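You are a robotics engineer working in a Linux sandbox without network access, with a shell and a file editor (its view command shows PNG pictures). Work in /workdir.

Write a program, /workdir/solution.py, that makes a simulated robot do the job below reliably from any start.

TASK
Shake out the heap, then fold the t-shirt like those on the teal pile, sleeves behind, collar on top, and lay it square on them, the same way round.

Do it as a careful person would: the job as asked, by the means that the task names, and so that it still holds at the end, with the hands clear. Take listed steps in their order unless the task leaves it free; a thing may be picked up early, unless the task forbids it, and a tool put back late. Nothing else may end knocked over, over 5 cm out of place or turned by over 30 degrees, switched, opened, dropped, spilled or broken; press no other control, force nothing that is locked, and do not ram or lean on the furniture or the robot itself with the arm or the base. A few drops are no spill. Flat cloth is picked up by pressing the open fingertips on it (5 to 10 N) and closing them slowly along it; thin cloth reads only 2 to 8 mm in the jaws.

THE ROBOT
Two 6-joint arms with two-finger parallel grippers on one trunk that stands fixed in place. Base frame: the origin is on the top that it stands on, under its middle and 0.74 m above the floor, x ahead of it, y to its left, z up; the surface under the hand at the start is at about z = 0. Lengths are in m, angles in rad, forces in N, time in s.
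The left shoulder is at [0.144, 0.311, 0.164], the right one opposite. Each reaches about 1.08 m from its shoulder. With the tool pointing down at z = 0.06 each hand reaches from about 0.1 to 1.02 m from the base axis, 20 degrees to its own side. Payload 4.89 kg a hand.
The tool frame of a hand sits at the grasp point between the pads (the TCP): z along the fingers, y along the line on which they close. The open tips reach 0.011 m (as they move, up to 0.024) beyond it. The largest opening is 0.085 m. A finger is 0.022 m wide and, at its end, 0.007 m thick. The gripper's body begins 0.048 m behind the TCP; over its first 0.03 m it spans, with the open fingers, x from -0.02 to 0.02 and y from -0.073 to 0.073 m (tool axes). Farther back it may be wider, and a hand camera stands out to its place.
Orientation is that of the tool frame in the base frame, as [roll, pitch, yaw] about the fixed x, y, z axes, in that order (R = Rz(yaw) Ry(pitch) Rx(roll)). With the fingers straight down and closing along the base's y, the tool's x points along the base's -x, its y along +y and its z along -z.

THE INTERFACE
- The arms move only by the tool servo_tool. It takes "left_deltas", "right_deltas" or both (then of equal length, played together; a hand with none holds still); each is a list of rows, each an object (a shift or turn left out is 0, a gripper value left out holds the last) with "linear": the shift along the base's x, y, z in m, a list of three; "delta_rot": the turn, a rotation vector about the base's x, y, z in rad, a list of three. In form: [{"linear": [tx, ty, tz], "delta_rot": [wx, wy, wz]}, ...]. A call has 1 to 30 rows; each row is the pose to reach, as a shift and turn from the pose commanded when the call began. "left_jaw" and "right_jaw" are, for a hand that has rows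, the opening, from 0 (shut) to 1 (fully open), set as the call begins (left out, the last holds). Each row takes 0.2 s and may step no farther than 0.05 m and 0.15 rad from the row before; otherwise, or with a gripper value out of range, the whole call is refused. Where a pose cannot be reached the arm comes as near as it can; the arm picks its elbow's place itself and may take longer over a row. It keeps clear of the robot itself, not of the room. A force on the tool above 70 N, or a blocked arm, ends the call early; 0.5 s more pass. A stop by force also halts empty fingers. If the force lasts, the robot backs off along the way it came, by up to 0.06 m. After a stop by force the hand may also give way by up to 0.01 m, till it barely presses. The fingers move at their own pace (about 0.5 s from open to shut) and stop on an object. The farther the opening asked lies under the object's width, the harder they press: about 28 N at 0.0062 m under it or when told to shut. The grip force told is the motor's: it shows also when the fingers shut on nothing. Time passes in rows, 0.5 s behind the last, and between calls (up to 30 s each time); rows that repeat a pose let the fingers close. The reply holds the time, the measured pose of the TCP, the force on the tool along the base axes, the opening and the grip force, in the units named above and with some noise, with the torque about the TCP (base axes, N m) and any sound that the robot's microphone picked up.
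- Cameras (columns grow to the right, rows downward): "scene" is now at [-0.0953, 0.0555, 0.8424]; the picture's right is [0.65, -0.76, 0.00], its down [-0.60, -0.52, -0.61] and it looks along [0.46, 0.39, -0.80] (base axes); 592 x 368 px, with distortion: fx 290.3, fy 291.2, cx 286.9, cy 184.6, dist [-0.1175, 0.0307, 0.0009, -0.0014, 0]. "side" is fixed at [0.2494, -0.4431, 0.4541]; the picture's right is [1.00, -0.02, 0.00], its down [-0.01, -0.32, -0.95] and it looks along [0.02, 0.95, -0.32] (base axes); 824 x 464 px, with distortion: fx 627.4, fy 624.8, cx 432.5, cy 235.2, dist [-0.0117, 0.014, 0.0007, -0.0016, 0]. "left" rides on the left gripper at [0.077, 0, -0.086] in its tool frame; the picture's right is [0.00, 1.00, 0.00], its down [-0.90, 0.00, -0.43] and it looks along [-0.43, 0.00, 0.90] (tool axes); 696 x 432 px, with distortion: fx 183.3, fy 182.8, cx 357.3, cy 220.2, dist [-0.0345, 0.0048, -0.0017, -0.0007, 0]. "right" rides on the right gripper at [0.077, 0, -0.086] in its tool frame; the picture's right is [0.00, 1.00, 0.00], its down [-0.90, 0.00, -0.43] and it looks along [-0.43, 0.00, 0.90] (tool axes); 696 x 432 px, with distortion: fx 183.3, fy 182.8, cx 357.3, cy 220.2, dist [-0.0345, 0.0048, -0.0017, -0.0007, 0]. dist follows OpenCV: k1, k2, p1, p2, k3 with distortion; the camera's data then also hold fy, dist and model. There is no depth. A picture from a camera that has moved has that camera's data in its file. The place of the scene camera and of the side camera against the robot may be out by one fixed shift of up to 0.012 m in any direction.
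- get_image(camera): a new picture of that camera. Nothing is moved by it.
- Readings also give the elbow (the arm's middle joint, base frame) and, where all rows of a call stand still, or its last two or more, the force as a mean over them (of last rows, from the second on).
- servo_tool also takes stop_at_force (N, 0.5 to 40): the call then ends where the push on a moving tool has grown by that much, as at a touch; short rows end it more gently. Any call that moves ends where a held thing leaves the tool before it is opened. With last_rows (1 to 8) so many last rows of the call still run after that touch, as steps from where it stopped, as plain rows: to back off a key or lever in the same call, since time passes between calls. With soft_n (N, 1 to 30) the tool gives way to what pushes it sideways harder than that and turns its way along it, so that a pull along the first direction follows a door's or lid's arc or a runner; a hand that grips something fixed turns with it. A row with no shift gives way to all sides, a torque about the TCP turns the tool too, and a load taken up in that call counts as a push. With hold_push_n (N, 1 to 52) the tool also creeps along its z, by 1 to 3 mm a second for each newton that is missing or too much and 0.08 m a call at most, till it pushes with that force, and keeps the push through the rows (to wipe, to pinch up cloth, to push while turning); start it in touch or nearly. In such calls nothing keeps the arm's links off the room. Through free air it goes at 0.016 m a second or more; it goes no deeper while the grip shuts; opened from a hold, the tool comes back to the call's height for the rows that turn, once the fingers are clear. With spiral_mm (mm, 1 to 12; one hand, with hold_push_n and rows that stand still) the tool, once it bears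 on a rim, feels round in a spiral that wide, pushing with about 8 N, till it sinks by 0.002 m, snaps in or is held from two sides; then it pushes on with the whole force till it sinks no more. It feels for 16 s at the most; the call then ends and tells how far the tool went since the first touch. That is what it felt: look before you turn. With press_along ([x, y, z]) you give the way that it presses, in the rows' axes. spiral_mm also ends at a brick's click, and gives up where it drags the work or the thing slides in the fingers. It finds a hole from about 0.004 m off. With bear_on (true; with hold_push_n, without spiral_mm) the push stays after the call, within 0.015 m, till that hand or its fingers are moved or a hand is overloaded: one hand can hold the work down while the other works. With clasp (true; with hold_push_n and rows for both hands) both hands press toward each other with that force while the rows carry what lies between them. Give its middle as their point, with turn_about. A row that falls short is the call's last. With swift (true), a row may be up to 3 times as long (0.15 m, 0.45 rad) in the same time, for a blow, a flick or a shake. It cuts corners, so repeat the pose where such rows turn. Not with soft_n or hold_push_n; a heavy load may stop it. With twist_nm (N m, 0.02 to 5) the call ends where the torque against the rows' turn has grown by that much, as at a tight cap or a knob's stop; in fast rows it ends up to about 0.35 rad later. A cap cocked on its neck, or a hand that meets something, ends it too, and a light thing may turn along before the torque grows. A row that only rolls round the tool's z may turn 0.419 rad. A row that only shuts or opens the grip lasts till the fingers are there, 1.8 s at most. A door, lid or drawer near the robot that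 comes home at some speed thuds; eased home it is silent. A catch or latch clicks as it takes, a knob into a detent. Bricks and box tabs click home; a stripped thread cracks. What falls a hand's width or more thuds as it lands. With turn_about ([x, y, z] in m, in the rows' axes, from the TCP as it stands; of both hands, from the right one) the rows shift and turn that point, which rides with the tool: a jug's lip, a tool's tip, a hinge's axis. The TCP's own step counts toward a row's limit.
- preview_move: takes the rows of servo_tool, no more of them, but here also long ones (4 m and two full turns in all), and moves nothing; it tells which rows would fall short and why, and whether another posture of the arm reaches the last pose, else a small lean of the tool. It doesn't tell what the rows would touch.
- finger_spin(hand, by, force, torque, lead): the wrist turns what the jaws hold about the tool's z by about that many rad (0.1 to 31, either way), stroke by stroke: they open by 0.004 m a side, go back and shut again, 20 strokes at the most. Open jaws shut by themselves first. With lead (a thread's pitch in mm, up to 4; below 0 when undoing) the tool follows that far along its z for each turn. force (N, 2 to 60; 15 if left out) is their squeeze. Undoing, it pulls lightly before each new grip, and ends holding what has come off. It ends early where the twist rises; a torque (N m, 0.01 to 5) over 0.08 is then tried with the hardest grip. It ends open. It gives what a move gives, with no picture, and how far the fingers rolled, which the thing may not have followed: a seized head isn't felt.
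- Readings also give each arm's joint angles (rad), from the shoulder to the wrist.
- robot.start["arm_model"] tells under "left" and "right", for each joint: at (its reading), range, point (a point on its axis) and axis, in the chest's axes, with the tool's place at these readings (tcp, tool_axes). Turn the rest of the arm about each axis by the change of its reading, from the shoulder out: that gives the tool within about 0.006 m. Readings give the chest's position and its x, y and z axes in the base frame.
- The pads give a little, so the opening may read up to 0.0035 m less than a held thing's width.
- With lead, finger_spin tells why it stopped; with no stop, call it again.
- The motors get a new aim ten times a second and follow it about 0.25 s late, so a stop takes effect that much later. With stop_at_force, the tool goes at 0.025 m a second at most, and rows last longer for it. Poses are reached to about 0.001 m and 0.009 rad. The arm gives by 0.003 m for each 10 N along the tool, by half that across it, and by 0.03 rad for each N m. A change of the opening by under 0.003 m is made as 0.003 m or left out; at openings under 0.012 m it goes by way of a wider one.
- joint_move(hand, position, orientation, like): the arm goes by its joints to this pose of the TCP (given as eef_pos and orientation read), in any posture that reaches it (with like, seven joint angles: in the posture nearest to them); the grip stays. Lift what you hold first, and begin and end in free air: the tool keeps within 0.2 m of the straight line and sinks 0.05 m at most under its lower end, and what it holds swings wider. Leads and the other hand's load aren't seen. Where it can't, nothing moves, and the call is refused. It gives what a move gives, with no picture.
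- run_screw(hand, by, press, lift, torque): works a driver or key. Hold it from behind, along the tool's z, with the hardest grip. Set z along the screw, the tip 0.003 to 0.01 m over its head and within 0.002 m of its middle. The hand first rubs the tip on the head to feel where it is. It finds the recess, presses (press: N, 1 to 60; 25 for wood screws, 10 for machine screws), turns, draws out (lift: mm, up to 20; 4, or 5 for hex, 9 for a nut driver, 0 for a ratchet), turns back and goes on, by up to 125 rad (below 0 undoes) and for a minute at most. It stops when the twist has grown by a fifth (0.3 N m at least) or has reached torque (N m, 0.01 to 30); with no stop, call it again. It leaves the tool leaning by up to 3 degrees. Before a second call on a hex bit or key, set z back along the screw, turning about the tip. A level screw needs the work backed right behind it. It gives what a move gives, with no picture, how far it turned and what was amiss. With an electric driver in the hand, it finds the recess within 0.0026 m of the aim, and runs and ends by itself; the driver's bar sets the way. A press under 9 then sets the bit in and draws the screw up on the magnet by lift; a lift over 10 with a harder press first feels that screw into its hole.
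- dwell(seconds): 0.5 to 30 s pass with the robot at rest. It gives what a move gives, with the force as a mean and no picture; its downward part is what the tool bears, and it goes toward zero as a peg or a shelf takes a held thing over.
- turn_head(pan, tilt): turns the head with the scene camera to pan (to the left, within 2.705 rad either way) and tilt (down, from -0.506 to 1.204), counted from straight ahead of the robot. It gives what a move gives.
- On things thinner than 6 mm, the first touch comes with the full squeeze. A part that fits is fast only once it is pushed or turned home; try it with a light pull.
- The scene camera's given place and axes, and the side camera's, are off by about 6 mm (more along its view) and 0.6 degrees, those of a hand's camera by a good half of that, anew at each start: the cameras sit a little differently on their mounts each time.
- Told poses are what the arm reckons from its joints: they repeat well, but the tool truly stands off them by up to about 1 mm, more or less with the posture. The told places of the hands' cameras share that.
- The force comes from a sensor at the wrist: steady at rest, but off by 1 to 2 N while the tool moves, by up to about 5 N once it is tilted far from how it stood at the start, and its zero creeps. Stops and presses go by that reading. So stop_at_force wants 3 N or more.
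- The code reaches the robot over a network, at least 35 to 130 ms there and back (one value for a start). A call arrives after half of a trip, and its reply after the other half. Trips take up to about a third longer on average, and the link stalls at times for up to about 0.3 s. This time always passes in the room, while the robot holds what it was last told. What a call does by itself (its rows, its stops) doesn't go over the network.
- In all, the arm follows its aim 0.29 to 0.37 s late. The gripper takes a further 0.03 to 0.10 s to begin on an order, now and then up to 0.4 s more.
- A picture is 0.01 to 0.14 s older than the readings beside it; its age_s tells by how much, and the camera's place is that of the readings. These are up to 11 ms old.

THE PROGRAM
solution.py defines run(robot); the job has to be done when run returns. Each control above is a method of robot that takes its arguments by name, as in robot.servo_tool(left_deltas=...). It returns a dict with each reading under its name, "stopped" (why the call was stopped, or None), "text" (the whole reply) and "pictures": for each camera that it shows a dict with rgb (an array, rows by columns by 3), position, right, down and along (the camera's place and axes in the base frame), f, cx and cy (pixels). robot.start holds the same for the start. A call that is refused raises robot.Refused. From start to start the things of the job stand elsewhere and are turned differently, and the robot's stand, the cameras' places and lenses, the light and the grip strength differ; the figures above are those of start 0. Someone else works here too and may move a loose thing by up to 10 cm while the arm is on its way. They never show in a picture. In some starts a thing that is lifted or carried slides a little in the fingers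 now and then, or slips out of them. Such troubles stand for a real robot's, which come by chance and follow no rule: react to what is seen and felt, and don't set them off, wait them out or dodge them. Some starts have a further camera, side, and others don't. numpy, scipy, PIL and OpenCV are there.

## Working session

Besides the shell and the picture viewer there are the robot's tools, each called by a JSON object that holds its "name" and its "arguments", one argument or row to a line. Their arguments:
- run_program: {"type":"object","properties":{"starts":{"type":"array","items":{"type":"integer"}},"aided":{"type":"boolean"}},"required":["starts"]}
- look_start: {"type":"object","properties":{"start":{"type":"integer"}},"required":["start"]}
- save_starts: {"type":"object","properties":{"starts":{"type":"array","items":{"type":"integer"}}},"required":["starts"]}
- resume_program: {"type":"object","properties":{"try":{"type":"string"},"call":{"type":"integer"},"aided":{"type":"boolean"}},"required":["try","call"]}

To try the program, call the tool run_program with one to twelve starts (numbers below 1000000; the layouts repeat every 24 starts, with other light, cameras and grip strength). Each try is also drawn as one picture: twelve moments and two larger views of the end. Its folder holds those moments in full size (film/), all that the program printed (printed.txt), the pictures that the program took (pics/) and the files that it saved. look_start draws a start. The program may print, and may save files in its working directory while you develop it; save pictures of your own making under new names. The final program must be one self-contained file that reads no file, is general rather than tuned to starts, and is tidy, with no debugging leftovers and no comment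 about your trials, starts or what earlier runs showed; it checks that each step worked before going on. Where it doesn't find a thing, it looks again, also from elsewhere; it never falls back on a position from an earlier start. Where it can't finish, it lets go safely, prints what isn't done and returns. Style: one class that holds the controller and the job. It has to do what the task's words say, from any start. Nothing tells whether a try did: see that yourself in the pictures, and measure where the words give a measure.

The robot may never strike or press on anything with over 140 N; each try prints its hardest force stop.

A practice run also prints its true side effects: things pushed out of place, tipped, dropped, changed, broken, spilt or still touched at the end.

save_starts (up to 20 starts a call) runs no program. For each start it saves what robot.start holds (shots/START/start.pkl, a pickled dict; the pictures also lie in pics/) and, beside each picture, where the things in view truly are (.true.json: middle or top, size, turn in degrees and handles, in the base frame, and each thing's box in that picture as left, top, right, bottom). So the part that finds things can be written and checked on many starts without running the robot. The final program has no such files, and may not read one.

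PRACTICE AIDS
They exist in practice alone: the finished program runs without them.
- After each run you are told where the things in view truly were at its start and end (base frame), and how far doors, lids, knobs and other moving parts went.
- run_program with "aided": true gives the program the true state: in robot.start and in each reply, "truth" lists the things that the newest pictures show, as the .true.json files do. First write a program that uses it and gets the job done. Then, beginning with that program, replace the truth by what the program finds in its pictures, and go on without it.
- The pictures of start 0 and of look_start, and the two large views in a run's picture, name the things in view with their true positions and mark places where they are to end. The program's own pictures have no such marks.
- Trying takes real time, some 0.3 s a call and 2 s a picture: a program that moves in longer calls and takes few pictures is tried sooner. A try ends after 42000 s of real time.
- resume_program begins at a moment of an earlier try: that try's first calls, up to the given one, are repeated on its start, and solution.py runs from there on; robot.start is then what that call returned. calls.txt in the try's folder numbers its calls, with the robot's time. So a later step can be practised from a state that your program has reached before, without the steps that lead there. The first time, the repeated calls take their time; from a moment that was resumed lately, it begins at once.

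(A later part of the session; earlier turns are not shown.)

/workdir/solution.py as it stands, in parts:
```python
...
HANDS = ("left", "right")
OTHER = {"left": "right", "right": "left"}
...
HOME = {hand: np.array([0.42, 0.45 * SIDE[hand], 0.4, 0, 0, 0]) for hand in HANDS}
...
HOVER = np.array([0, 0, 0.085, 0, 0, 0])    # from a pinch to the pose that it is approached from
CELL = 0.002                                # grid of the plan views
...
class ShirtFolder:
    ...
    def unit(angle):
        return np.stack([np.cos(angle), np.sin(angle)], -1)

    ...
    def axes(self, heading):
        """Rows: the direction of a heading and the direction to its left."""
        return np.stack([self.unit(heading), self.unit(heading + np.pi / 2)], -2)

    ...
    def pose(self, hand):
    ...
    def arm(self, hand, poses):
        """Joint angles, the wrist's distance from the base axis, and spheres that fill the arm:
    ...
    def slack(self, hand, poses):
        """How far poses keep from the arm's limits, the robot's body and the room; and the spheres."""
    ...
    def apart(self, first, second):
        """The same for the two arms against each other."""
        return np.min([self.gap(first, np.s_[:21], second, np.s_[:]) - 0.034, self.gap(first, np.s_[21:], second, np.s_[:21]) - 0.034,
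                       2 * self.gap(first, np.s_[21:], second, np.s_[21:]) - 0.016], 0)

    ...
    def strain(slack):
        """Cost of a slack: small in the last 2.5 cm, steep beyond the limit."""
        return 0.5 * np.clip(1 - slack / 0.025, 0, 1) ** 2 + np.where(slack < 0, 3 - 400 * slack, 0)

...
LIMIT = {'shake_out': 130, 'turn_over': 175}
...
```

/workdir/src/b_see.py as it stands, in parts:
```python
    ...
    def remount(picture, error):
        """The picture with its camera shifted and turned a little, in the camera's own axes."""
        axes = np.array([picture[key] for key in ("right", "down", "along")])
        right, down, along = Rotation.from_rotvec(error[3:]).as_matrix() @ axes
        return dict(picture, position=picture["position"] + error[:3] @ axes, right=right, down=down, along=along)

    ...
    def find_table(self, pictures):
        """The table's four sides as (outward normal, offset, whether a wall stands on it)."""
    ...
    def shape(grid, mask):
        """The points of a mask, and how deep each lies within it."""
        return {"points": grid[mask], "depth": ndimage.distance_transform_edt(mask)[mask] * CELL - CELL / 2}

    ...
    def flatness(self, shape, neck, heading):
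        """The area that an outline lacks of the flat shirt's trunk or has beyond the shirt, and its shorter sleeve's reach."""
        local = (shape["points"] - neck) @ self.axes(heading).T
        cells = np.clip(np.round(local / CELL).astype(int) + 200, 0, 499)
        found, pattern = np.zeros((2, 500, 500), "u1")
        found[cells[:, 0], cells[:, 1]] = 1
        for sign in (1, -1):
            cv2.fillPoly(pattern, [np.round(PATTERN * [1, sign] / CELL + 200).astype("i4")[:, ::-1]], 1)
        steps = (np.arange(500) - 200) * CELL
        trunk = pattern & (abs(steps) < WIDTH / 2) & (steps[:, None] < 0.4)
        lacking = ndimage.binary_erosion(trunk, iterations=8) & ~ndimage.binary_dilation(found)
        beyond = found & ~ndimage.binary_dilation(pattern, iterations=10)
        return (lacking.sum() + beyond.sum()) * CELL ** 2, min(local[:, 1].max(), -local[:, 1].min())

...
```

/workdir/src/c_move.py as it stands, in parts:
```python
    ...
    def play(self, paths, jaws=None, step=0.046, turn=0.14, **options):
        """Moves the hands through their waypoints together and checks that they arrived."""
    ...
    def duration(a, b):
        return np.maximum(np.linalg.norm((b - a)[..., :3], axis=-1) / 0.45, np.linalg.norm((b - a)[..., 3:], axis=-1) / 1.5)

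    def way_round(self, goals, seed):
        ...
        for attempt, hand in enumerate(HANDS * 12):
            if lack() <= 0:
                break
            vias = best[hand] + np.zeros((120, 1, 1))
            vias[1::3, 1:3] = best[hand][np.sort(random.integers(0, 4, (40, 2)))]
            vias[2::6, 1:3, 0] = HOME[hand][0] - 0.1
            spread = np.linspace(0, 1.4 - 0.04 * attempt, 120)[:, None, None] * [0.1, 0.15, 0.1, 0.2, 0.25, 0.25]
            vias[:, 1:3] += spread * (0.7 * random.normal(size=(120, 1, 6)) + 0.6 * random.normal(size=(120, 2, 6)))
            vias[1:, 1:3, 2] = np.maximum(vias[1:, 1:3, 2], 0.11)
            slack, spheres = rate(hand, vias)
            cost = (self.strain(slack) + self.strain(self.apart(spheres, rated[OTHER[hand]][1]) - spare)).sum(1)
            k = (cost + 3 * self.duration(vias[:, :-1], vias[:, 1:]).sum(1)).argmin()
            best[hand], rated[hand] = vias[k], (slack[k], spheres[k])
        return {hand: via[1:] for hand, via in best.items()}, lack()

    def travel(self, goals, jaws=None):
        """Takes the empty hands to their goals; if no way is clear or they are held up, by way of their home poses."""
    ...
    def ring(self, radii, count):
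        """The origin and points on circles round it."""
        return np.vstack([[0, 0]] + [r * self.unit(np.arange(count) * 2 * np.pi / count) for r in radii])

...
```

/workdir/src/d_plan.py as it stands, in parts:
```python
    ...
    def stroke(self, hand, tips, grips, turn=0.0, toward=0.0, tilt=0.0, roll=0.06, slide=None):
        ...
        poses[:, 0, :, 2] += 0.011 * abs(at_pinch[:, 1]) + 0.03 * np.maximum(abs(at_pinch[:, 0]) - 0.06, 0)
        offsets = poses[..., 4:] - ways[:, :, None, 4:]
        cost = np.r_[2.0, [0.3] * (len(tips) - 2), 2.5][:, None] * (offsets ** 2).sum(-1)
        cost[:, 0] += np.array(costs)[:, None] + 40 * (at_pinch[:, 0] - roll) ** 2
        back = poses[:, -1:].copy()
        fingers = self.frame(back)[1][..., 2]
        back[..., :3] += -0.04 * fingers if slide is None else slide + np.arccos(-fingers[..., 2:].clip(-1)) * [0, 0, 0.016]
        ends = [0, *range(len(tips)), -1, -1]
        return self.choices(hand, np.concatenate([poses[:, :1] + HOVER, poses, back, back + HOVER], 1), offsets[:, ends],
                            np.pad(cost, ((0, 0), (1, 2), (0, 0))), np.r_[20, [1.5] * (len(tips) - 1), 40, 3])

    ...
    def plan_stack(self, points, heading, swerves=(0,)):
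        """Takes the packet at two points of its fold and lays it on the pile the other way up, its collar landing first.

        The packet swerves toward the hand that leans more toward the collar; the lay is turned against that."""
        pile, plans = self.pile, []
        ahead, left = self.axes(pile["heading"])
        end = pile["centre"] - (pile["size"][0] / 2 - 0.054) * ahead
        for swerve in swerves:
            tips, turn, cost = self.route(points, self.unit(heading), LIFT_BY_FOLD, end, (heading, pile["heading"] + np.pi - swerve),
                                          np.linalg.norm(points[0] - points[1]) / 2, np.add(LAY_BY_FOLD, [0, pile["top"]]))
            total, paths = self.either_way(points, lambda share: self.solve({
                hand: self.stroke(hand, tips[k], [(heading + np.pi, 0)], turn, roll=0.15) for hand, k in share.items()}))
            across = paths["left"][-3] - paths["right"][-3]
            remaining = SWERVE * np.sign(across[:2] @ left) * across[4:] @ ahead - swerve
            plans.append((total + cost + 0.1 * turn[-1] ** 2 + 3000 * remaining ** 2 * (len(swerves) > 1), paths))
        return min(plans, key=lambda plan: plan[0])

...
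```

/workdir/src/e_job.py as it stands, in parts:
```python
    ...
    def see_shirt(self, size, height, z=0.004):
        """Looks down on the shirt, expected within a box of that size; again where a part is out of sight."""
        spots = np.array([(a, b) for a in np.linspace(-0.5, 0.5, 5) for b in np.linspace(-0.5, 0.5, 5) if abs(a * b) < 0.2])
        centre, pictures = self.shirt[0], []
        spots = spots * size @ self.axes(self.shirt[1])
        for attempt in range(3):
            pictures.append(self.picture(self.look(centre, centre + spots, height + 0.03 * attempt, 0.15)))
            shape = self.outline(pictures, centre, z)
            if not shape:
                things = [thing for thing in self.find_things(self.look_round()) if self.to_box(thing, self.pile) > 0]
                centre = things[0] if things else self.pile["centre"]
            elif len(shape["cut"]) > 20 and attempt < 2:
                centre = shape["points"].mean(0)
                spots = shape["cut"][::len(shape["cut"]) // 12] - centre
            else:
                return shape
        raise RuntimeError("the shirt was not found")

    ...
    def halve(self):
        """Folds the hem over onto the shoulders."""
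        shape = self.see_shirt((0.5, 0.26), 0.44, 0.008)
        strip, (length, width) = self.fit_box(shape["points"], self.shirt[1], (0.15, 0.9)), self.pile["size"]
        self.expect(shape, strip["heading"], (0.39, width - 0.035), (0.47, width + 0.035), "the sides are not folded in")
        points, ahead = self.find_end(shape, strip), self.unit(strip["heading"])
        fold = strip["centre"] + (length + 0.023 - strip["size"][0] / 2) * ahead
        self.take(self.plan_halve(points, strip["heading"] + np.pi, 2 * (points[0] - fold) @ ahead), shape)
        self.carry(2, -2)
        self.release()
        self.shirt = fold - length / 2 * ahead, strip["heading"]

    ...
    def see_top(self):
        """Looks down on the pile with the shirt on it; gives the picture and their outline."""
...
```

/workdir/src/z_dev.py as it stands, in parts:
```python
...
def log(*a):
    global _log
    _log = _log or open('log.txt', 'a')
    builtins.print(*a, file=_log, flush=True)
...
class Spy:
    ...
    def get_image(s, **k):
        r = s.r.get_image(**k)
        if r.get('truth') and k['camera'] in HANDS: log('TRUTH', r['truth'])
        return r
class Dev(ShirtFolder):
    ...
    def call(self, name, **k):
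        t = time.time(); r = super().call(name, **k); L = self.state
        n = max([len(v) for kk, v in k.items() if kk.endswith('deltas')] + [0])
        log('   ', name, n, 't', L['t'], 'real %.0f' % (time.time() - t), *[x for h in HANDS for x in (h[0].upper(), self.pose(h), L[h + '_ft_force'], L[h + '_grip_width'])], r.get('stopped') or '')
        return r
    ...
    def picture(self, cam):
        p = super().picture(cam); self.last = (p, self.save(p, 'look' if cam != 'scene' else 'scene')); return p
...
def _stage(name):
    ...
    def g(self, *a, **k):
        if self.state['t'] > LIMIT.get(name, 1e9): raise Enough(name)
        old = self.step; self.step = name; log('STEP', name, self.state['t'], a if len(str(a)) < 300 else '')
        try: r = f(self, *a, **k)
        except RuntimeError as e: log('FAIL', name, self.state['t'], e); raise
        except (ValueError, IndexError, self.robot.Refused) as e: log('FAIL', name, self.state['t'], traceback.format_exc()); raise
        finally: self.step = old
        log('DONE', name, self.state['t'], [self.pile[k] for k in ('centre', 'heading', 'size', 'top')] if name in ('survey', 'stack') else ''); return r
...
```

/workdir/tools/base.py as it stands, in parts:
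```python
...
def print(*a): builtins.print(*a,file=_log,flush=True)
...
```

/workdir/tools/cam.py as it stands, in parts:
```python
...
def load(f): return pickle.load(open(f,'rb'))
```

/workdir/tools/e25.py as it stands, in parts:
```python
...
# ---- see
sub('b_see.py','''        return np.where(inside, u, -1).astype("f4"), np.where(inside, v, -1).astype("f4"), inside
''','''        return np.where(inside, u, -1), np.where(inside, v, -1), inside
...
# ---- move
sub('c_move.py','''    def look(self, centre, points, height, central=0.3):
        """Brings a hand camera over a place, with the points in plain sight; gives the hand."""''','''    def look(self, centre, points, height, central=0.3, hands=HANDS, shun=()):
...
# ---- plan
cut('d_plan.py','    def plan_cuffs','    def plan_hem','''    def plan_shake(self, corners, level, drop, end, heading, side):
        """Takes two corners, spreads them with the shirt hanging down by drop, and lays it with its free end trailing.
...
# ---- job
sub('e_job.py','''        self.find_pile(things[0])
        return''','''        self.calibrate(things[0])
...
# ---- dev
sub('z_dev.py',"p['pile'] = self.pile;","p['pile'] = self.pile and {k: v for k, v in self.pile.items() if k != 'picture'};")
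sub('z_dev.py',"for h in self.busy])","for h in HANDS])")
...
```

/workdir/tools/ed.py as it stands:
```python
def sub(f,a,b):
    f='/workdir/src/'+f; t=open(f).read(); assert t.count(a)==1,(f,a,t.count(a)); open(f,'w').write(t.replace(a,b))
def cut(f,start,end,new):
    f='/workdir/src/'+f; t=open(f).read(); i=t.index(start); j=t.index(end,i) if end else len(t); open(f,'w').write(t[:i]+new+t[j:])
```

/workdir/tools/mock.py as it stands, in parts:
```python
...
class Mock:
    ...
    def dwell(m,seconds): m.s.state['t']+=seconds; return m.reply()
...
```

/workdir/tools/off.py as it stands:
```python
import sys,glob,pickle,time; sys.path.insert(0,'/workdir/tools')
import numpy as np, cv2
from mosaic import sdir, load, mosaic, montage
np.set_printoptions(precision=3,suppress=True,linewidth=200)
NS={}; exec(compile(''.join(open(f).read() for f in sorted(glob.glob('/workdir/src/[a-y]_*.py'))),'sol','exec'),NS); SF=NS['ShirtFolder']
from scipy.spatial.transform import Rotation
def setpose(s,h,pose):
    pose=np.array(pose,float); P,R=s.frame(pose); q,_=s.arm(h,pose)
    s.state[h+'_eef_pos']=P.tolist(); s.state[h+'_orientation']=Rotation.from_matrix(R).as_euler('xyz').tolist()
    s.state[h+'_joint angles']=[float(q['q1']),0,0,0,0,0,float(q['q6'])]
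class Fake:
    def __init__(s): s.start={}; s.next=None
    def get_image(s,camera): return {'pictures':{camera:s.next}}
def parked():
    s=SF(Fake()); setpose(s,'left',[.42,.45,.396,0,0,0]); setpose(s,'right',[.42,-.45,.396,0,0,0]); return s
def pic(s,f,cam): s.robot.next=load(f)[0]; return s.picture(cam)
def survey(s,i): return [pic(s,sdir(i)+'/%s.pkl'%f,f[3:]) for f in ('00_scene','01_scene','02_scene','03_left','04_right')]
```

View /workdir/view/a.png

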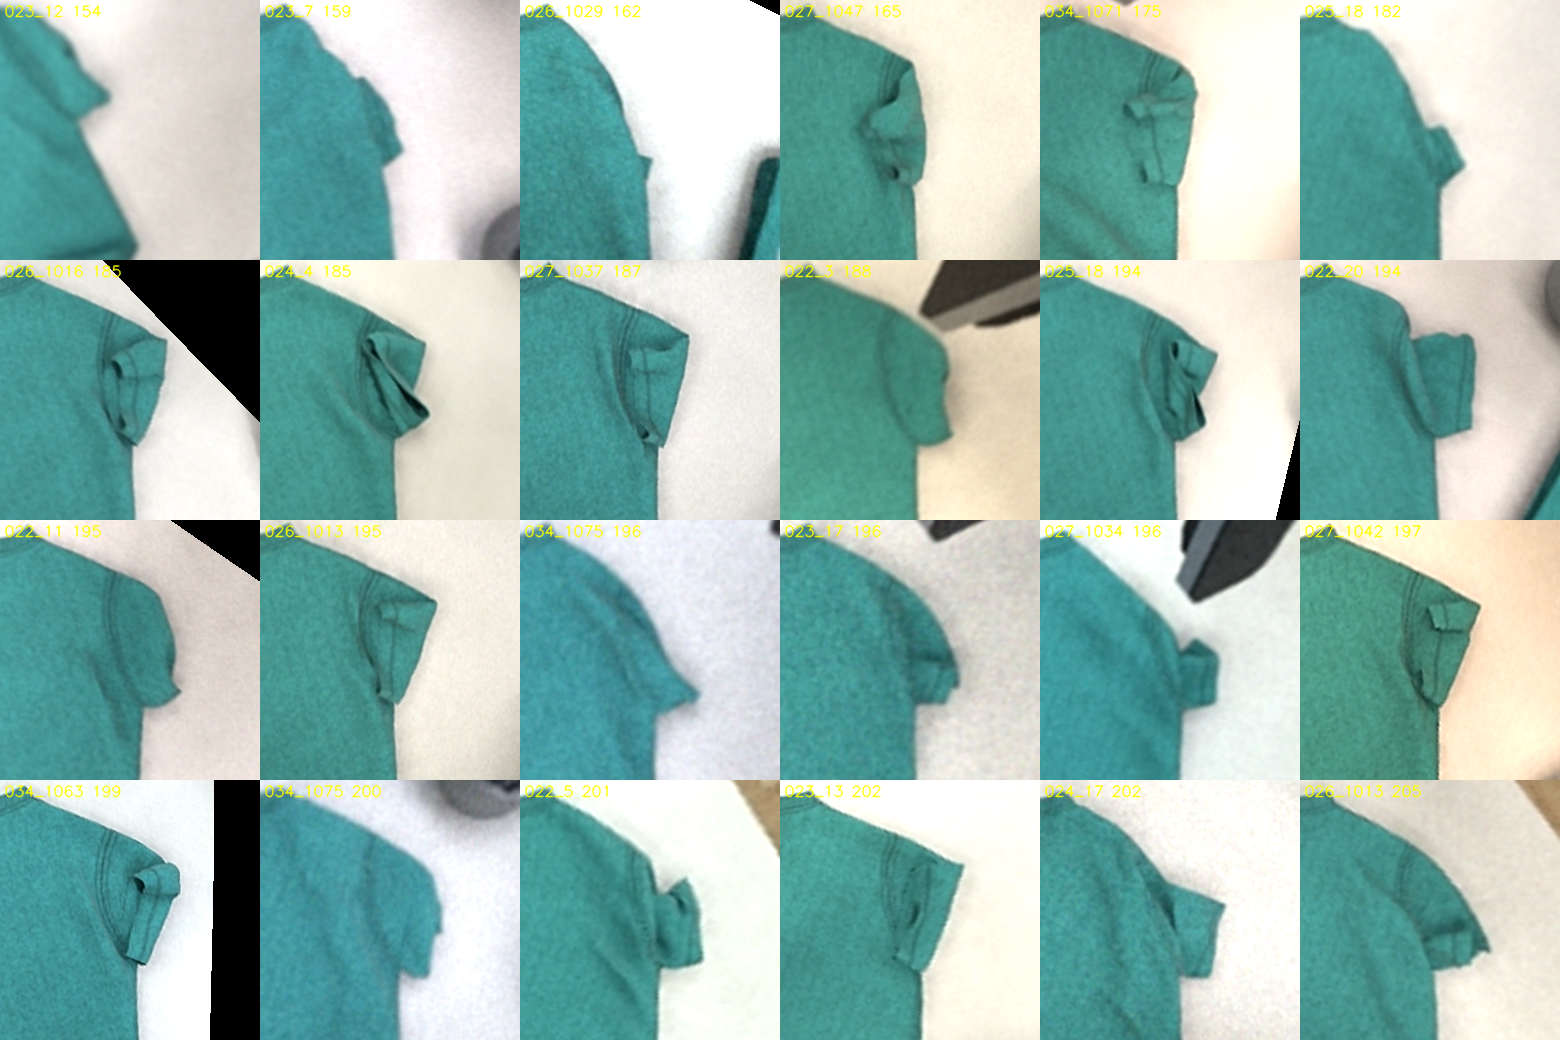

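```bash
cd /workdir && tail -22 runs/034_start1068/calls.txt | cut -c1-120; cat > /tmp/e1.py <<'EOF'
from ed import *
sub('b_see.py','''or has beyond the shirt, and its shorter sleeve's reach."""''','''or has beyond the shirt, and its shorter sleeve's reach.

        A full shoulder counts as reach: the sleeve then lies on top, while one beneath rounds the shoulder off."""''')
sub('b_see.py','''        return (lacking.sum() + beyond.sum()) * CELL ** 2, min(local[:, 1].max(), -local[:, 1].min())''','''        reach = np.outer([1, -1], local[:, 1]) + np.maximum(0.085 - 0.7 * local[:, 0], 0)
        return (lacking.sum() + beyond.sum()) * CELL ** 2, reach.max(1).min()''')
sub('e_job.py','''                spots = shape["cut"][::len(shape["cut"]) // 12] - centre''','''                spots = (shape["cut"][::len(shape["cut"]) // 6, None] + self.ring((0.035,), 4)).reshape(-1, 2) - centre''')
sub('e_job.py','(length + 0.023 - strip','(length + 0.031 - strip')
sub('d_plan.py','/ 2 - 0.054) * ahead','/ 2 - 0.051) * ahead')
sub('d_plan.py','poses[:, :1] + HOVER,','poses[:, :1] + 1.5 * HOVER,')
sub('c_move.py','vias[1:, 1:3, 2], 0.11)','vias[1:, 1:3, 2], 0.135)')
sub('z_dev.py','''        old = self.step; self.step = name; log(''','''        pickle.dump({k: getattr(self, k) for k in ('table', 'pile', 'mounts', 'place', 'shirt')}, open('state_%03d.st' % self.state['t'], 'wb'))
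        old = self.step; self.step = name; log(''')
EOF
tools/py /tmp/e1.py; cat > tools/res.py <<'EOF'
import glob, re
def restore(robot, d):
    LIMIT.clear(); spy = Spy(robot)
    spy.start = dict(robot.dwell(seconds=0.5), pictures={h: robot.get_image(camera=h)['pictures'][h] for h in HANDS})
    s = Dev(spy); s.extra = False; d = '/workdir/runs/' + d; ld = lambda f: pickle.load(open(f, 'rb'))[0]
    st = [f for f in sorted(glob.glob(d + '/state_*.st')) if int(f[-6:-3]) <= s.state['t']]
    if st: s.__dict__.update(pickle.load(open(st[-1], 'rb'))); return s
    s.table = s.find_table([ld(f) for f in sorted(glob.glob(d + '/0[0-2]_survey_scene.pkl'))])
    line = [l for l in open(d + '/log.txt') if l.startswith('MOUNTS')][-1]
    s.mounts = {h: np.array(eval(x)) / 1000 for h, x in zip(HANDS, re.findall(r'array\((\[[^\]]+\])\)', line))}
    first = ld(d + '/03_survey_look.pkl'); hand = min(HANDS, key=lambda h: abs(spy.start['pictures'][h]['f'] - first['f']) + 0.0001 * (h != FIRST))
    s.pile = dict(ld(sorted(glob.glob(d + '/*_look.pkl'))[-1])['pile'], picture=s.remount(first, s.mounts[hand]))
    return s
FIRST = 'right'
EOF
grep -m8 servo runs/034_start1068/log.txt | cut -c1-200; cat > /tmp/x1.py <<'EOF'
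def nudge(s, at, shift, force=3.0, jaw=1.0, across=True):
    pile = s.pile; ax = s.axes(pile['heading']); at = pile['centre'] + np.array(at) @ ax; shift = np.r_[np.array(shift) @ ax, 0]
    best = []
    for hand in HANDS:
        for yaw in pile['heading'] + np.pi * (np.arange(-2, 3) + 0.5 * (not across)):
            for pitch in (-0.3, 0, 0.3):
                p = np.r_[at, pile['top'] + 0.045, yaw, pitch * s.unit(yaw)]
                way = np.array([p + HOVER, p - [0, 0, 0.03, 0, 0, 0], p + np.r_[shift, 0, 0, 0]])
                sl, sp = s.slack(hand, way)
                best.append((s.strain(sl).sum() + s.strain(s.apart(sp, s.arm(OTHER[hand], HOME[OTHER[hand]])[1])).sum() + abs(pitch) + 0.1 * s.duration(s.pose(hand), p), hand, tuple(p)))
    cost, hand, p = min(best); p = np.array(p); log('NUDGE', cost, hand, p)
    s.travel({hand: p + HOVER, OTHER[hand]: HOME[OTHER[hand]]}, {hand: jaw})
    s.play({hand: [p - [0, 0, 0.012, 0, 0, 0]]})
    s.call('servo_tool', stop_at_force=force, **{hand + '_deltas': [{'linear': [0, 0, -0.004 * k]} for k in range(1, 9)]})
    s.picture(hand)
    if np.any(shift):
        s.call('servo_tool', hold_push_n=force, press_along=[0, 0, -1], **{hand + '_deltas': [{'linear': (shift * k / 4).tolist()} for k in range(1, 5)]})
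        s.picture(hand)
    s.play({hand: [s.pose(hand) + HOVER]})
def run(robot):
    s = restore(robot, '034_start1068'); s.step = 'check'
    try:
        s.see_top(); s.step = 'nudge'
        nudge(s, (0.055, 0.008), (0, -0.018)); s.step = 'check'
        s.see_top()
    except Exception: print(traceback.format_exc())
EOF
cat src/*.py tools/res.py /tmp/x1.py > solution.py
```

```text
110 206.7 s get_image
111 206.8 s get_image
112 210.4 s servo_tool
113 210.4 s get_image
114 210.6 s get_image
115 210.6 s get_image
116 210.7 s get_image
117 212.5 s servo_tool
118 214.7 s servo_tool
119 214.7 s get_image
120 214.8 s get_image
121 214.9 s get_image
122 217.1 s servo_tool
123 218.5 s servo_tool
124 218.6 s get_image
125 218.7 s get_image
126 218.8 s get_image
127 220.9 s servo_tool
128 222.4 s servo_tool
129 222.4 s get_image
130 222.5 s get_image
131 222.6 s get_image
    servo_tool 6 t 2.1 real 2 L [ 0.42   0.45   0.399  0.002 -0.002 -0.002] [0.1, -0.2, 0.0] 0.0853 R [ 0.419 -0.45   0.4    0.001  0.    -0.004] [-0.1, 0.5, -0.1] 0.0853 
    servo_tool 6 t 12.2 real 2 L [ 0.42   0.45   0.399  0.002 -0.002 -0.002] [0.3, -0.1, 0.1] 0.0853 R [ 0.164 -0.263  0.255 -0.502  0.174  0.307] [0.0, -0.9, 0.7] 0.0853 
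    servo_tool 12 t 15.6 real 3 L [ 0.42   0.45   0.399  0.002 -0.002 -0.002] [0.1, -0.2, 0.1] 0.0853 R [ 0.136 -0.177  0.253  2.502  0.175  0.307] [-0.5, -0.1, 0.2] 0.0853 
    servo_tool 3 t 17.1 real 1 L [ 0.42   0.45   0.4    0.002  0.    -0.002] [0.3, 0.3, -0.1] 0.0853 R [-0.039 -0.215  0.241  3.002 -0.187  0.304] [0.7, -0.6, 0.7] 0.0853 
    servo_tool 9 t 19.9 real 2 L [ 0.22  -0.113  0.249  1.501 -0.004 -0.004] [-0.2, 0.2, 0.3] 0.0853 R [-0.039 -0.214  0.24   2.998 -0.179  0.305] [1.2, -0.3, 0.5] 0.0853 
    servo_tool 13 t 23.6 real 4 L [ 0.1   -0.127  0.251 -1.505 -0.003 -0.005] [-0.2, 0.4, 0.3] 0.0853 R [ 0.35  -0.2    0.17   2.999  0.004 -0.004] [-1.2, 0.1, 0.4] 0.0853 
    servo_tool 11 t 27.6 real 4 L [ 0.045 -0.321  0.236 -2.496 -0.348 -0.003] [0.5, 1.1, 0.8] 0.0853 R [ 0.35  -0.799  0.171  1.503  0.003 -0.002] [-0.7, 0.4, 0.0] 0.0853 
    servo_tool 6 t 41.9 real 11 L [ 0.282  0.131  0.316 -1.501  0.348  0.003] [-0.4, -1.1, -0.4] 0.0853 R [ 0.349 -0.8    0.17   1.503  0.003 -0.004] [-0.2, 0.6, 0.0] 0.0853 
```

{"name": "resume_program", "arguments": {
  "try": "034_start1068",
  "call": 121,
  "aided": true
}}

```text
start 1068: the program ran to its end; ended at 229 s after 14 calls; force stops 0; side effects: none; picture: runs/035_start1068/film.png
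truly, at the start (base frame, m): snowflake t-shirt middle [0.321, 0.225, 0.032], its own corners (two of the hem, then the upper outer ends) [[0.242, 0.224, 0.001], [0.315, 0.229, 0.001], [0.366, 0.124, 0.001], [0.27, 0.305, 0.001]], the middle of its top edge [0.404, 0.198, 0.005], 21% lying open
truly, at the end (base frame, m): snowflake t-shirt middle [0.101, -0.187, 0.055], its own corners (two of the hem, then the upper outer ends) [[0.176, -0.123, 0.053], [0.194, -0.19, 0.055], [0.112, -0.168, 0.05], [0.096, -0.181, 0.063]], the middle of its top edge [0.21, -0.149, 0.043], 26% lying open; folded teal t-shirt middle [0.116, -0.186, 0.031], turned -78.0 degrees; folded teal t-shirt middle [0.124, -0.177, 0.01], turned -79.0 degrees
```

```bash
cd /workdir; d=$(ls -d runs/* | tail -1); echo $d; ls $d; cut -c1-260 $d/log.txt
```

```text
runs/035_start1068
00_check_look.pkl
01_nudge_look.pkl
02_nudge_look.pkl
03_check_look.pkl
calls.txt
film
film.png
log.txt
pics
printed.txt
solution.py
    servo_tool 3 t 218.4 real 2 L [ 0.351  0.     0.17  -1.325  0.002 -0.002] [-0.9, -0.5, -0.2] 0.0296 R [ 0.083 -0.116  0.27   1.999  0.001 -0.002] [0.2, -0.5, 0.3] 0.0848 
TRUTH [{'name': 'snowflake t-shirt', 'centre': [0.098, -0.184, 0.056], 'corners': [[-0.011, -0.136, 0.075], [0.037, -0.295, 0.052], [0.229, -0.219, 0.061], [0.154, -0.06, 0.053]], 'top_z': 0.081, 'own_corners': [[0.175, -0.124, 0.056], [0.194, -0.183, 0.06], [
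CHECK 218.4 over 0.022 along [-0.037 -0.037 -0.037 -0.033 -0.019] left [-0.022 -0.022 -0.022 -0.023 -0.01 ] scores [1.    1.    1.    0.18  0.655]
NUDGE 0.09244437821046697 right [ 0.165 -0.164  0.08   3.385 -0.    -0.   ]
    servo_tool 6 t 220.6 real 2 L [ 0.419  0.45   0.4   -0.004  0.002  0.006] [-0.2, -0.5, -0.4] 0.0296 R [ 0.165 -0.165  0.165  3.387  0.004  0.002] [-0.5, 0.3, 0.4] 0.0848 
    servo_tool 3 t 221.9 real 3 L [ 0.419  0.45   0.4   -0.006  0.004  0.002] [-0.6, -0.9, -0.3] 0.0296 R [ 0.165 -0.164  0.067  3.385 -0.002  0.001] [-0.3, 0.1, 0.8] 0.0848 
    servo_tool 8 t 224.5 real 30 L [ 0.419  0.45   0.4   -0.006  0.004  0.002] [-0.4, -0.7, -0.4] 0.0296 R [ 0.165 -0.164  0.038  3.386 -0.002  0.001] [-0.6, 0.6, 3.2] 0.0853 stopped in row 8 (right hand): the force on the tool changed by as much as was asked;
TRUTH [{'name': 'snowflake t-shirt', 'centre': [0.099, -0.183, 0.054], 'corners': [[-0.014, -0.147, 0.067], [0.038, -0.295, 0.055], [0.225, -0.216, 0.066], [0.158, -0.061, 0.055]], 'top_z': 0.077, 'own_corners': [[0.173, -0.121, 0.048], [0.192, -0.182, 0.053],
    servo_tool 4 t 226.2 real 26 L [ 0.419  0.45   0.4   -0.006  0.004  0.002] [-0.5, -0.7, -0.3] 0.0296 R [ 0.17  -0.181  0.038  3.385 -0.002  0.001] [-1.4, 1.2, 1.4] 0.0853 
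TRUTH [{'name': 'snowflake t-shirt', 'centre': [0.101, -0.187, 0.054], 'corners': [[-0.006, -0.138, 0.07], [0.036, -0.296, 0.052], [0.226, -0.228, 0.067], [0.17, -0.077, 0.066]], 'top_z': 0.08, 'own_corners': [[0.174, -0.125, 0.048], [0.194, -0.192, 0.054], [0
    servo_tool 2 t 227.4 real 14 L [ 0.419  0.45   0.4   -0.006  0.004  0.002] [-0.3, -0.7, -0.2] 0.0296 R [ 0.169 -0.181  0.122  3.385 -0.003 -0.001] [-0.2, 0.3, -0.9] 0.0848 
    servo_tool 3 t 228.9 real 3 L [ 0.419  0.45   0.4   -0.006  0.004  0.002] [-0.6, -0.6, -0.2] 0.0296 R [ 0.063 -0.244  0.272  3.501 -0.181  0.299] [0.9, -0.4, 0.2] 0.0848 
TRUTH [{'name': 'snowflake t-shirt', 'centre': [0.101, -0.187, 0.055], 'corners': [[-0.008, -0.138, 0.068], [0.036, -0.296, 0.051], [0.229, -0.23, 0.065], [0.168, -0.071, 0.06]], 'top_z': 0.078, 'own_corners': [[0.176, -0.123, 0.053], [0.194, -0.19, 0.055], [0
CHECK 228.9 over 0.010 along [-0.037 -0.037 -0.037 -0.03  -0.017] left [-0.022 -0.022 -0.022  0.005 -0.016] scores [1.    1.    1.    0.091 0.508]
```

```bash
cd /workdir && sed -i "s#/03_survey_look#/05_survey_look#" tools/res.py; ALL=1 W=500 C=2 tools/py tools/fin.py 035; O=b tools/py tools/v.py 035 all 696 2 'r:nudge_look#*'; python3 -c "
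import cv2,numpy as np
a=cv2.imread('/workdir/view/a.png');b=cv2.imread('/workdir/view/b.png')
cv2.imwrite('/workdir/view/a.png',np.vstack([np.pad(a,((0,0),(0,b.shape[1]-a.shape[1]),(0,0))),b]))"
```

```text
1068 top -0 bot 6 L 18 R -2 cam h 0.38 off 0.00
1068 top 6 bot 4 L 6 R -0 cam h 0.38 off 0.00
```

View /workdir/view/a.png

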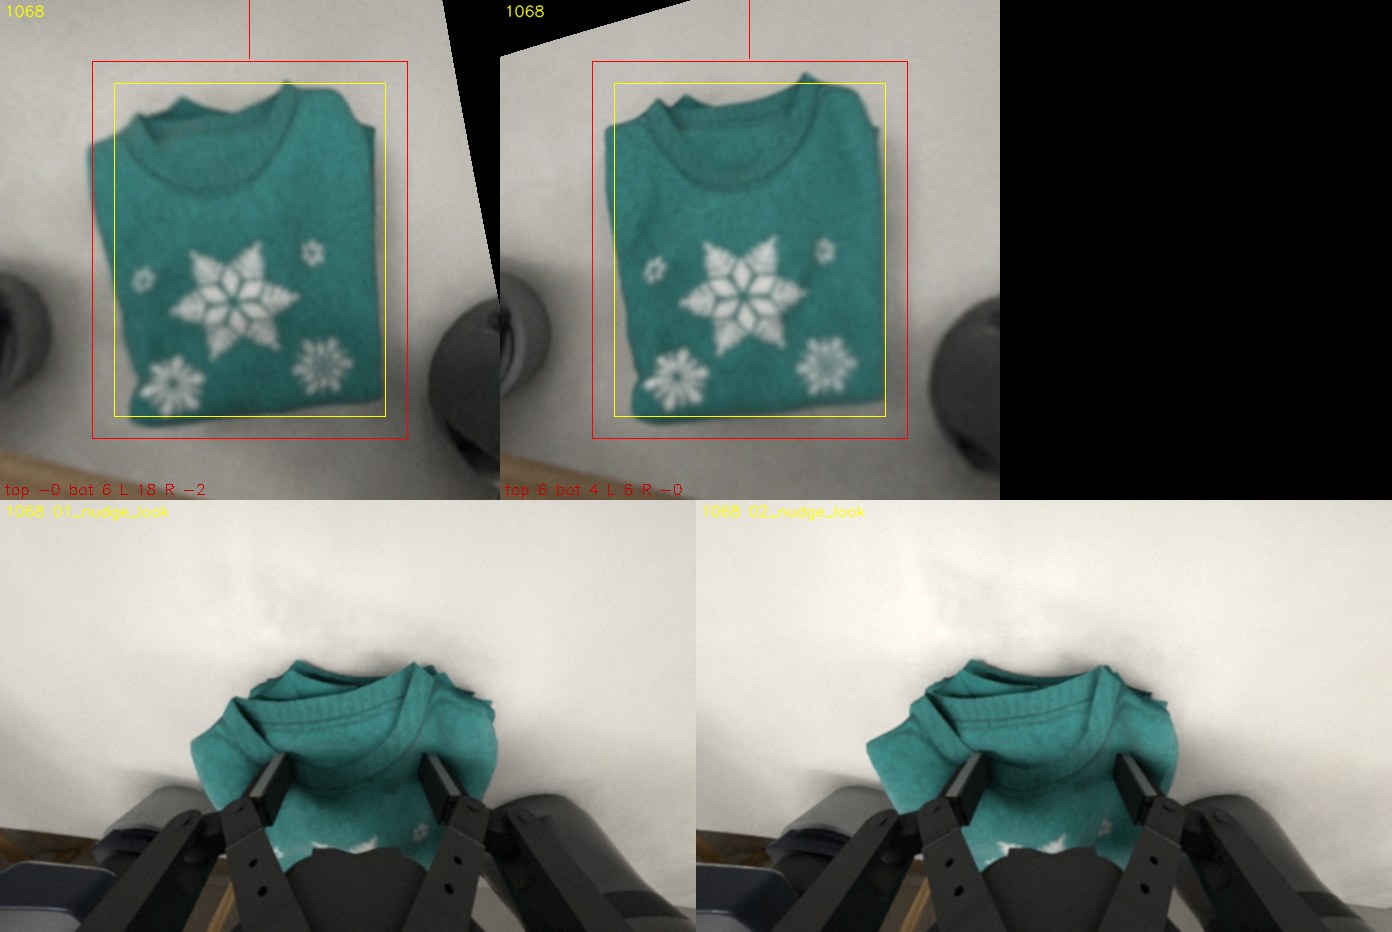

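```bash
cd /workdir && python3 - <<'EOF'
t=open('/tmp/x1.py').read()
t=t.replace("def nudge(s, at, shift, force=3.0, jaw=1.0, across=True):","def nudge(s, at, shift, force=3.0, jaw=1.0, across=True, turn=0.0):").replace("{'linear': (shift * k / 4).tolist()}","{'linear': (shift * k / 4).tolist(), 'delta_rot': [0, 0, turn * k / 4]}").replace("range(1, 9)","range(1, 11)")
t=t[:t.index("        s.see_top(); s.step")]+'''        for a, k in [(((0.055, 0.012), (0, -0.024)), dict(turn=-0.14)), (((-0.08, 0), (-0.012, 0)), {}), (((-0.01, 0), (0, 0)), dict(force=6.0))]:
            s.step = 'nudge'; nudge(s, *a, **k); s.step = 'check'; s.see_top()
    except Exception: print(traceback.format_exc())
'''
open('/tmp/x1.py','w').write(t)
EOF
cat src/*.py tools/res.py /tmp/x1.py > solution.py
```

```text
(no output)
```

{"name": "resume_program", "arguments": {
  "try": "034_start1068",
  "call": 121,
  "aided": true
}}

```text
start 1068: the program ran to its end; ended at 245 s after 28 calls; force stops 0; side effects: none; picture: runs/036_start1068/film.png
truly, at the start (base frame, m): snowflake t-shirt middle [0.321, 0.225, 0.032], its own corners (two of the hem, then the upper outer ends) [[0.242, 0.224, 0.001], [0.315, 0.229, 0.001], [0.366, 0.124, 0.001], [0.27, 0.305, 0.001]], the middle of its top edge [0.404, 0.198, 0.005], 21% lying open
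truly, at the end (base frame, m): snowflake t-shirt middle [0.099, -0.192, 0.054], its own corners (two of the hem, then the upper outer ends) [[0.182, -0.137, 0.056], [0.192, -0.2, 0.056], [0.113, -0.175, 0.05], [0.096, -0.186, 0.061]], the middle of its top edge [0.21, -0.16, 0.043], 27% lying open; folded teal t-shirt middle [0.117, -0.193, 0.031], turned -83.0 degrees; folded teal t-shirt middle [0.126, -0.186, 0.01], turned -84.0 degrees
```

```bash
cd /workdir; d=$(ls -d runs/* | tail -1); grep -E 'TRUTH|CHECK|NUDGE|stopped' $d/log.txt | sed "s/'own_corners.*'neck'/neck/; s/'size'[^y]*y/y/g; s/'name': //g" | cut -c1-330; ALL=1 W=500 C=3 tools/py tools/fin.py 036
```

```text
NUDGE 0.09211190166154877 right [ 0.164 -0.16   0.08   3.385 -0.    -0.   ]
    servo_tool 10 t 223.0 real 33 L [0.419 0.45  0.4   0.002 0.005 0.002] [-0.4, -0.8, -0.1] 0.0296 R [ 0.165 -0.159  0.038  3.386  0.002  0.001] [0.0, 0.4, 2.9] 0.0853 stopped in row 10 (right hand): the force on the tool changed by as much as was asked; the commanded pose now lies on the row's line, as far along as the tool go
TRUTH [{'snowflake t-shirt', 'centre': [0.099, -0.183, 0.054], 'corners': [[-0.014, -0.147, 0.067], [0.038, -0.295, 0.055], [0.225, -0.214, 0.066], [0.159, -0.061, 0.056]], 'top_z': 0.077, neck: [0.205, -0.136, 0.043]}, {'folded teal t-shirt', 'centre': [0.116, -0.184, 0.031], yaw': -77.0, 'tilt': 0, 'foot_top_z': [0.021, 0.042]
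TRUTH [{'snowflake t-shirt', 'centre': [0.101, -0.192, 0.054], 'corners': [[-0.003, -0.135, 0.068], [0.028, -0.296, 0.052], [0.221, -0.24, 0.068], [0.178, -0.081, 0.059]], 'top_z': 0.078, neck: [0.212, -0.162, 0.043]}, {'folded teal t-shirt', 'centre': [0.117, -0.193, 0.031], yaw': -83.0, 'tilt': 0, 'foot_top_z': [0.021, 0.042]}
TRUTH [{'snowflake t-shirt', 'centre': [0.101, -0.192, 0.055], 'corners': [[-0.004, -0.135, 0.066], [0.028, -0.296, 0.052], [0.226, -0.244, 0.062], [0.175, -0.078, 0.055]], 'top_z': 0.078, neck: [0.213, -0.16, 0.043]}, {'folded teal t-shirt', 'centre': [0.117, -0.193, 0.031], yaw': -83.0, 'tilt': 0, 'foot_top_z': [0.021, 0.042]}
CHECK 227.3 over 0.010 along [0.003 0.004 0.006 0.001 0.003] left [-0.001 -0.004 -0.002 -0.     0.002] scores [0.922 0.961 0.957 0.956 0.956]
NUDGE 0.4032127531091977 right [ 0.036 -0.204  0.08   3.385 -0.    -0.   ]
    servo_tool 10 t 232.7 real 27 L [0.42  0.45  0.4   0.002 0.005 0.002] [-0.5, -0.7, -0.1] 0.0296 R [ 0.036 -0.204  0.039  3.381  0.004 -0.003] [-0.4, 0.1, 3.4] 0.0853 stopped in row 10 (right hand): the force on the tool changed by as much as was asked; the commanded pose now lies on the row's line, as far along as the tool g
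TRUTH [{'snowflake t-shirt', 'centre': [0.101, -0.192, 0.053], 'corners': [[-0.007, -0.14, 0.049], [0.028, -0.296, 0.052], [0.226, -0.243, 0.062], [0.175, -0.078, 0.055]], 'top_z': 0.076, neck: [0.212, -0.16, 0.043]}, {'folded teal t-shirt', 'centre': [0.117, -0.193, 0.031], yaw': -83.0, 'tilt': 0, 'foot_top_z': [0.021, 0.042]},
TRUTH [{'snowflake t-shirt', 'centre': [0.098, -0.192, 0.053], 'corners': [[-0.014, -0.137, 0.061], [0.027, -0.297, 0.048], [0.221, -0.241, 0.066], [0.173, -0.079, 0.059]], 'top_z': 0.075, neck: [0.209, -0.16, 0.043]}, {'folded teal t-shirt', 'centre': [0.117, -0.193, 0.031], yaw': -83.0, 'tilt': 0, 'foot_top_z': [0.021, 0.042]}
TRUTH [{'snowflake t-shirt', 'centre': [0.099, -0.192, 0.054], 'corners': [[-0.013, -0.134, 0.065], [0.027, -0.297, 0.048], [0.222, -0.242, 0.065], [0.173, -0.078, 0.057]], 'top_z': 0.076, neck: [0.209, -0.16, 0.043]}, {'folded teal t-shirt', 'centre': [0.117, -0.193, 0.031], yaw': -83.0, 'tilt': 0, 'foot_top_z': [0.021, 0.042]}
CHECK 237.0 over 0.010 along [-0.004 -0.003 -0.002 -0.005 -0.004] left [ 0.    -0.004 -0.001 -0.     0.003] scores [0.942 0.922 0.946 0.966 0.95 ]
NUDGE 0.20752043963584738 right [ 0.104 -0.187  0.08   3.385 -0.    -0.   ]
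    servo_tool 10 t 242.4 real 30 L [0.42  0.45  0.4   0.002 0.005 0.002] [-0.4, -0.8, -0.2] 0.0296 R [ 0.105 -0.187  0.038  3.383 -0.     0.   ] [-1.0, -0.3, 3.9] 0.0853 stopped in row 10 (right hand): the force on the tool changed by as much as was asked; the commanded pose now lies on the row's line, as far along as the tool 
TRUTH [{'snowflake t-shirt', 'centre': [0.099, -0.192, 0.052], 'corners': [[-0.011, -0.135, 0.067], [0.027, -0.297, 0.049], [0.221, -0.242, 0.066], [0.173, -0.079, 0.059]], 'top_z': 0.071, neck: [0.209, -0.16, 0.043]}, {'folded teal t-shirt', 'centre': [0.117, -0.193, 0.031], yaw': -83.0, 'tilt': 0, 'foot_top_z': [0.021, 0.042]}
TRUTH [{'snowflake t-shirt', 'centre': [0.099, -0.192, 0.054], 'corners': [[-0.012, -0.134, 0.065], [0.027, -0.297, 0.048], [0.222, -0.243, 0.065], [0.174, -0.078, 0.057]], 'top_z': 0.073, neck: [0.21, -0.16, 0.043]}, {'folded teal t-shirt', 'centre': [0.117, -0.193, 0.031], yaw': -83.0, 'tilt': 0, 'foot_top_z': [0.021, 0.042]},
CHECK 245.1 over 0.009 along [-0.004 -0.003 -0.001 -0.005 -0.003] left [ 0.    -0.004 -0.001 -0.     0.003] scores [0.934 0.921 0.941 0.946 0.949]
1068 top 0 bot -0 L -3 R 6 cam h 0.38 off 0.00
1068 top -4 bot 5 L -2 R 6 cam h 0.38 off 0.00
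1068 top -4 bot 4 L -2 R 6 cam h 0.38 off 0.00
```

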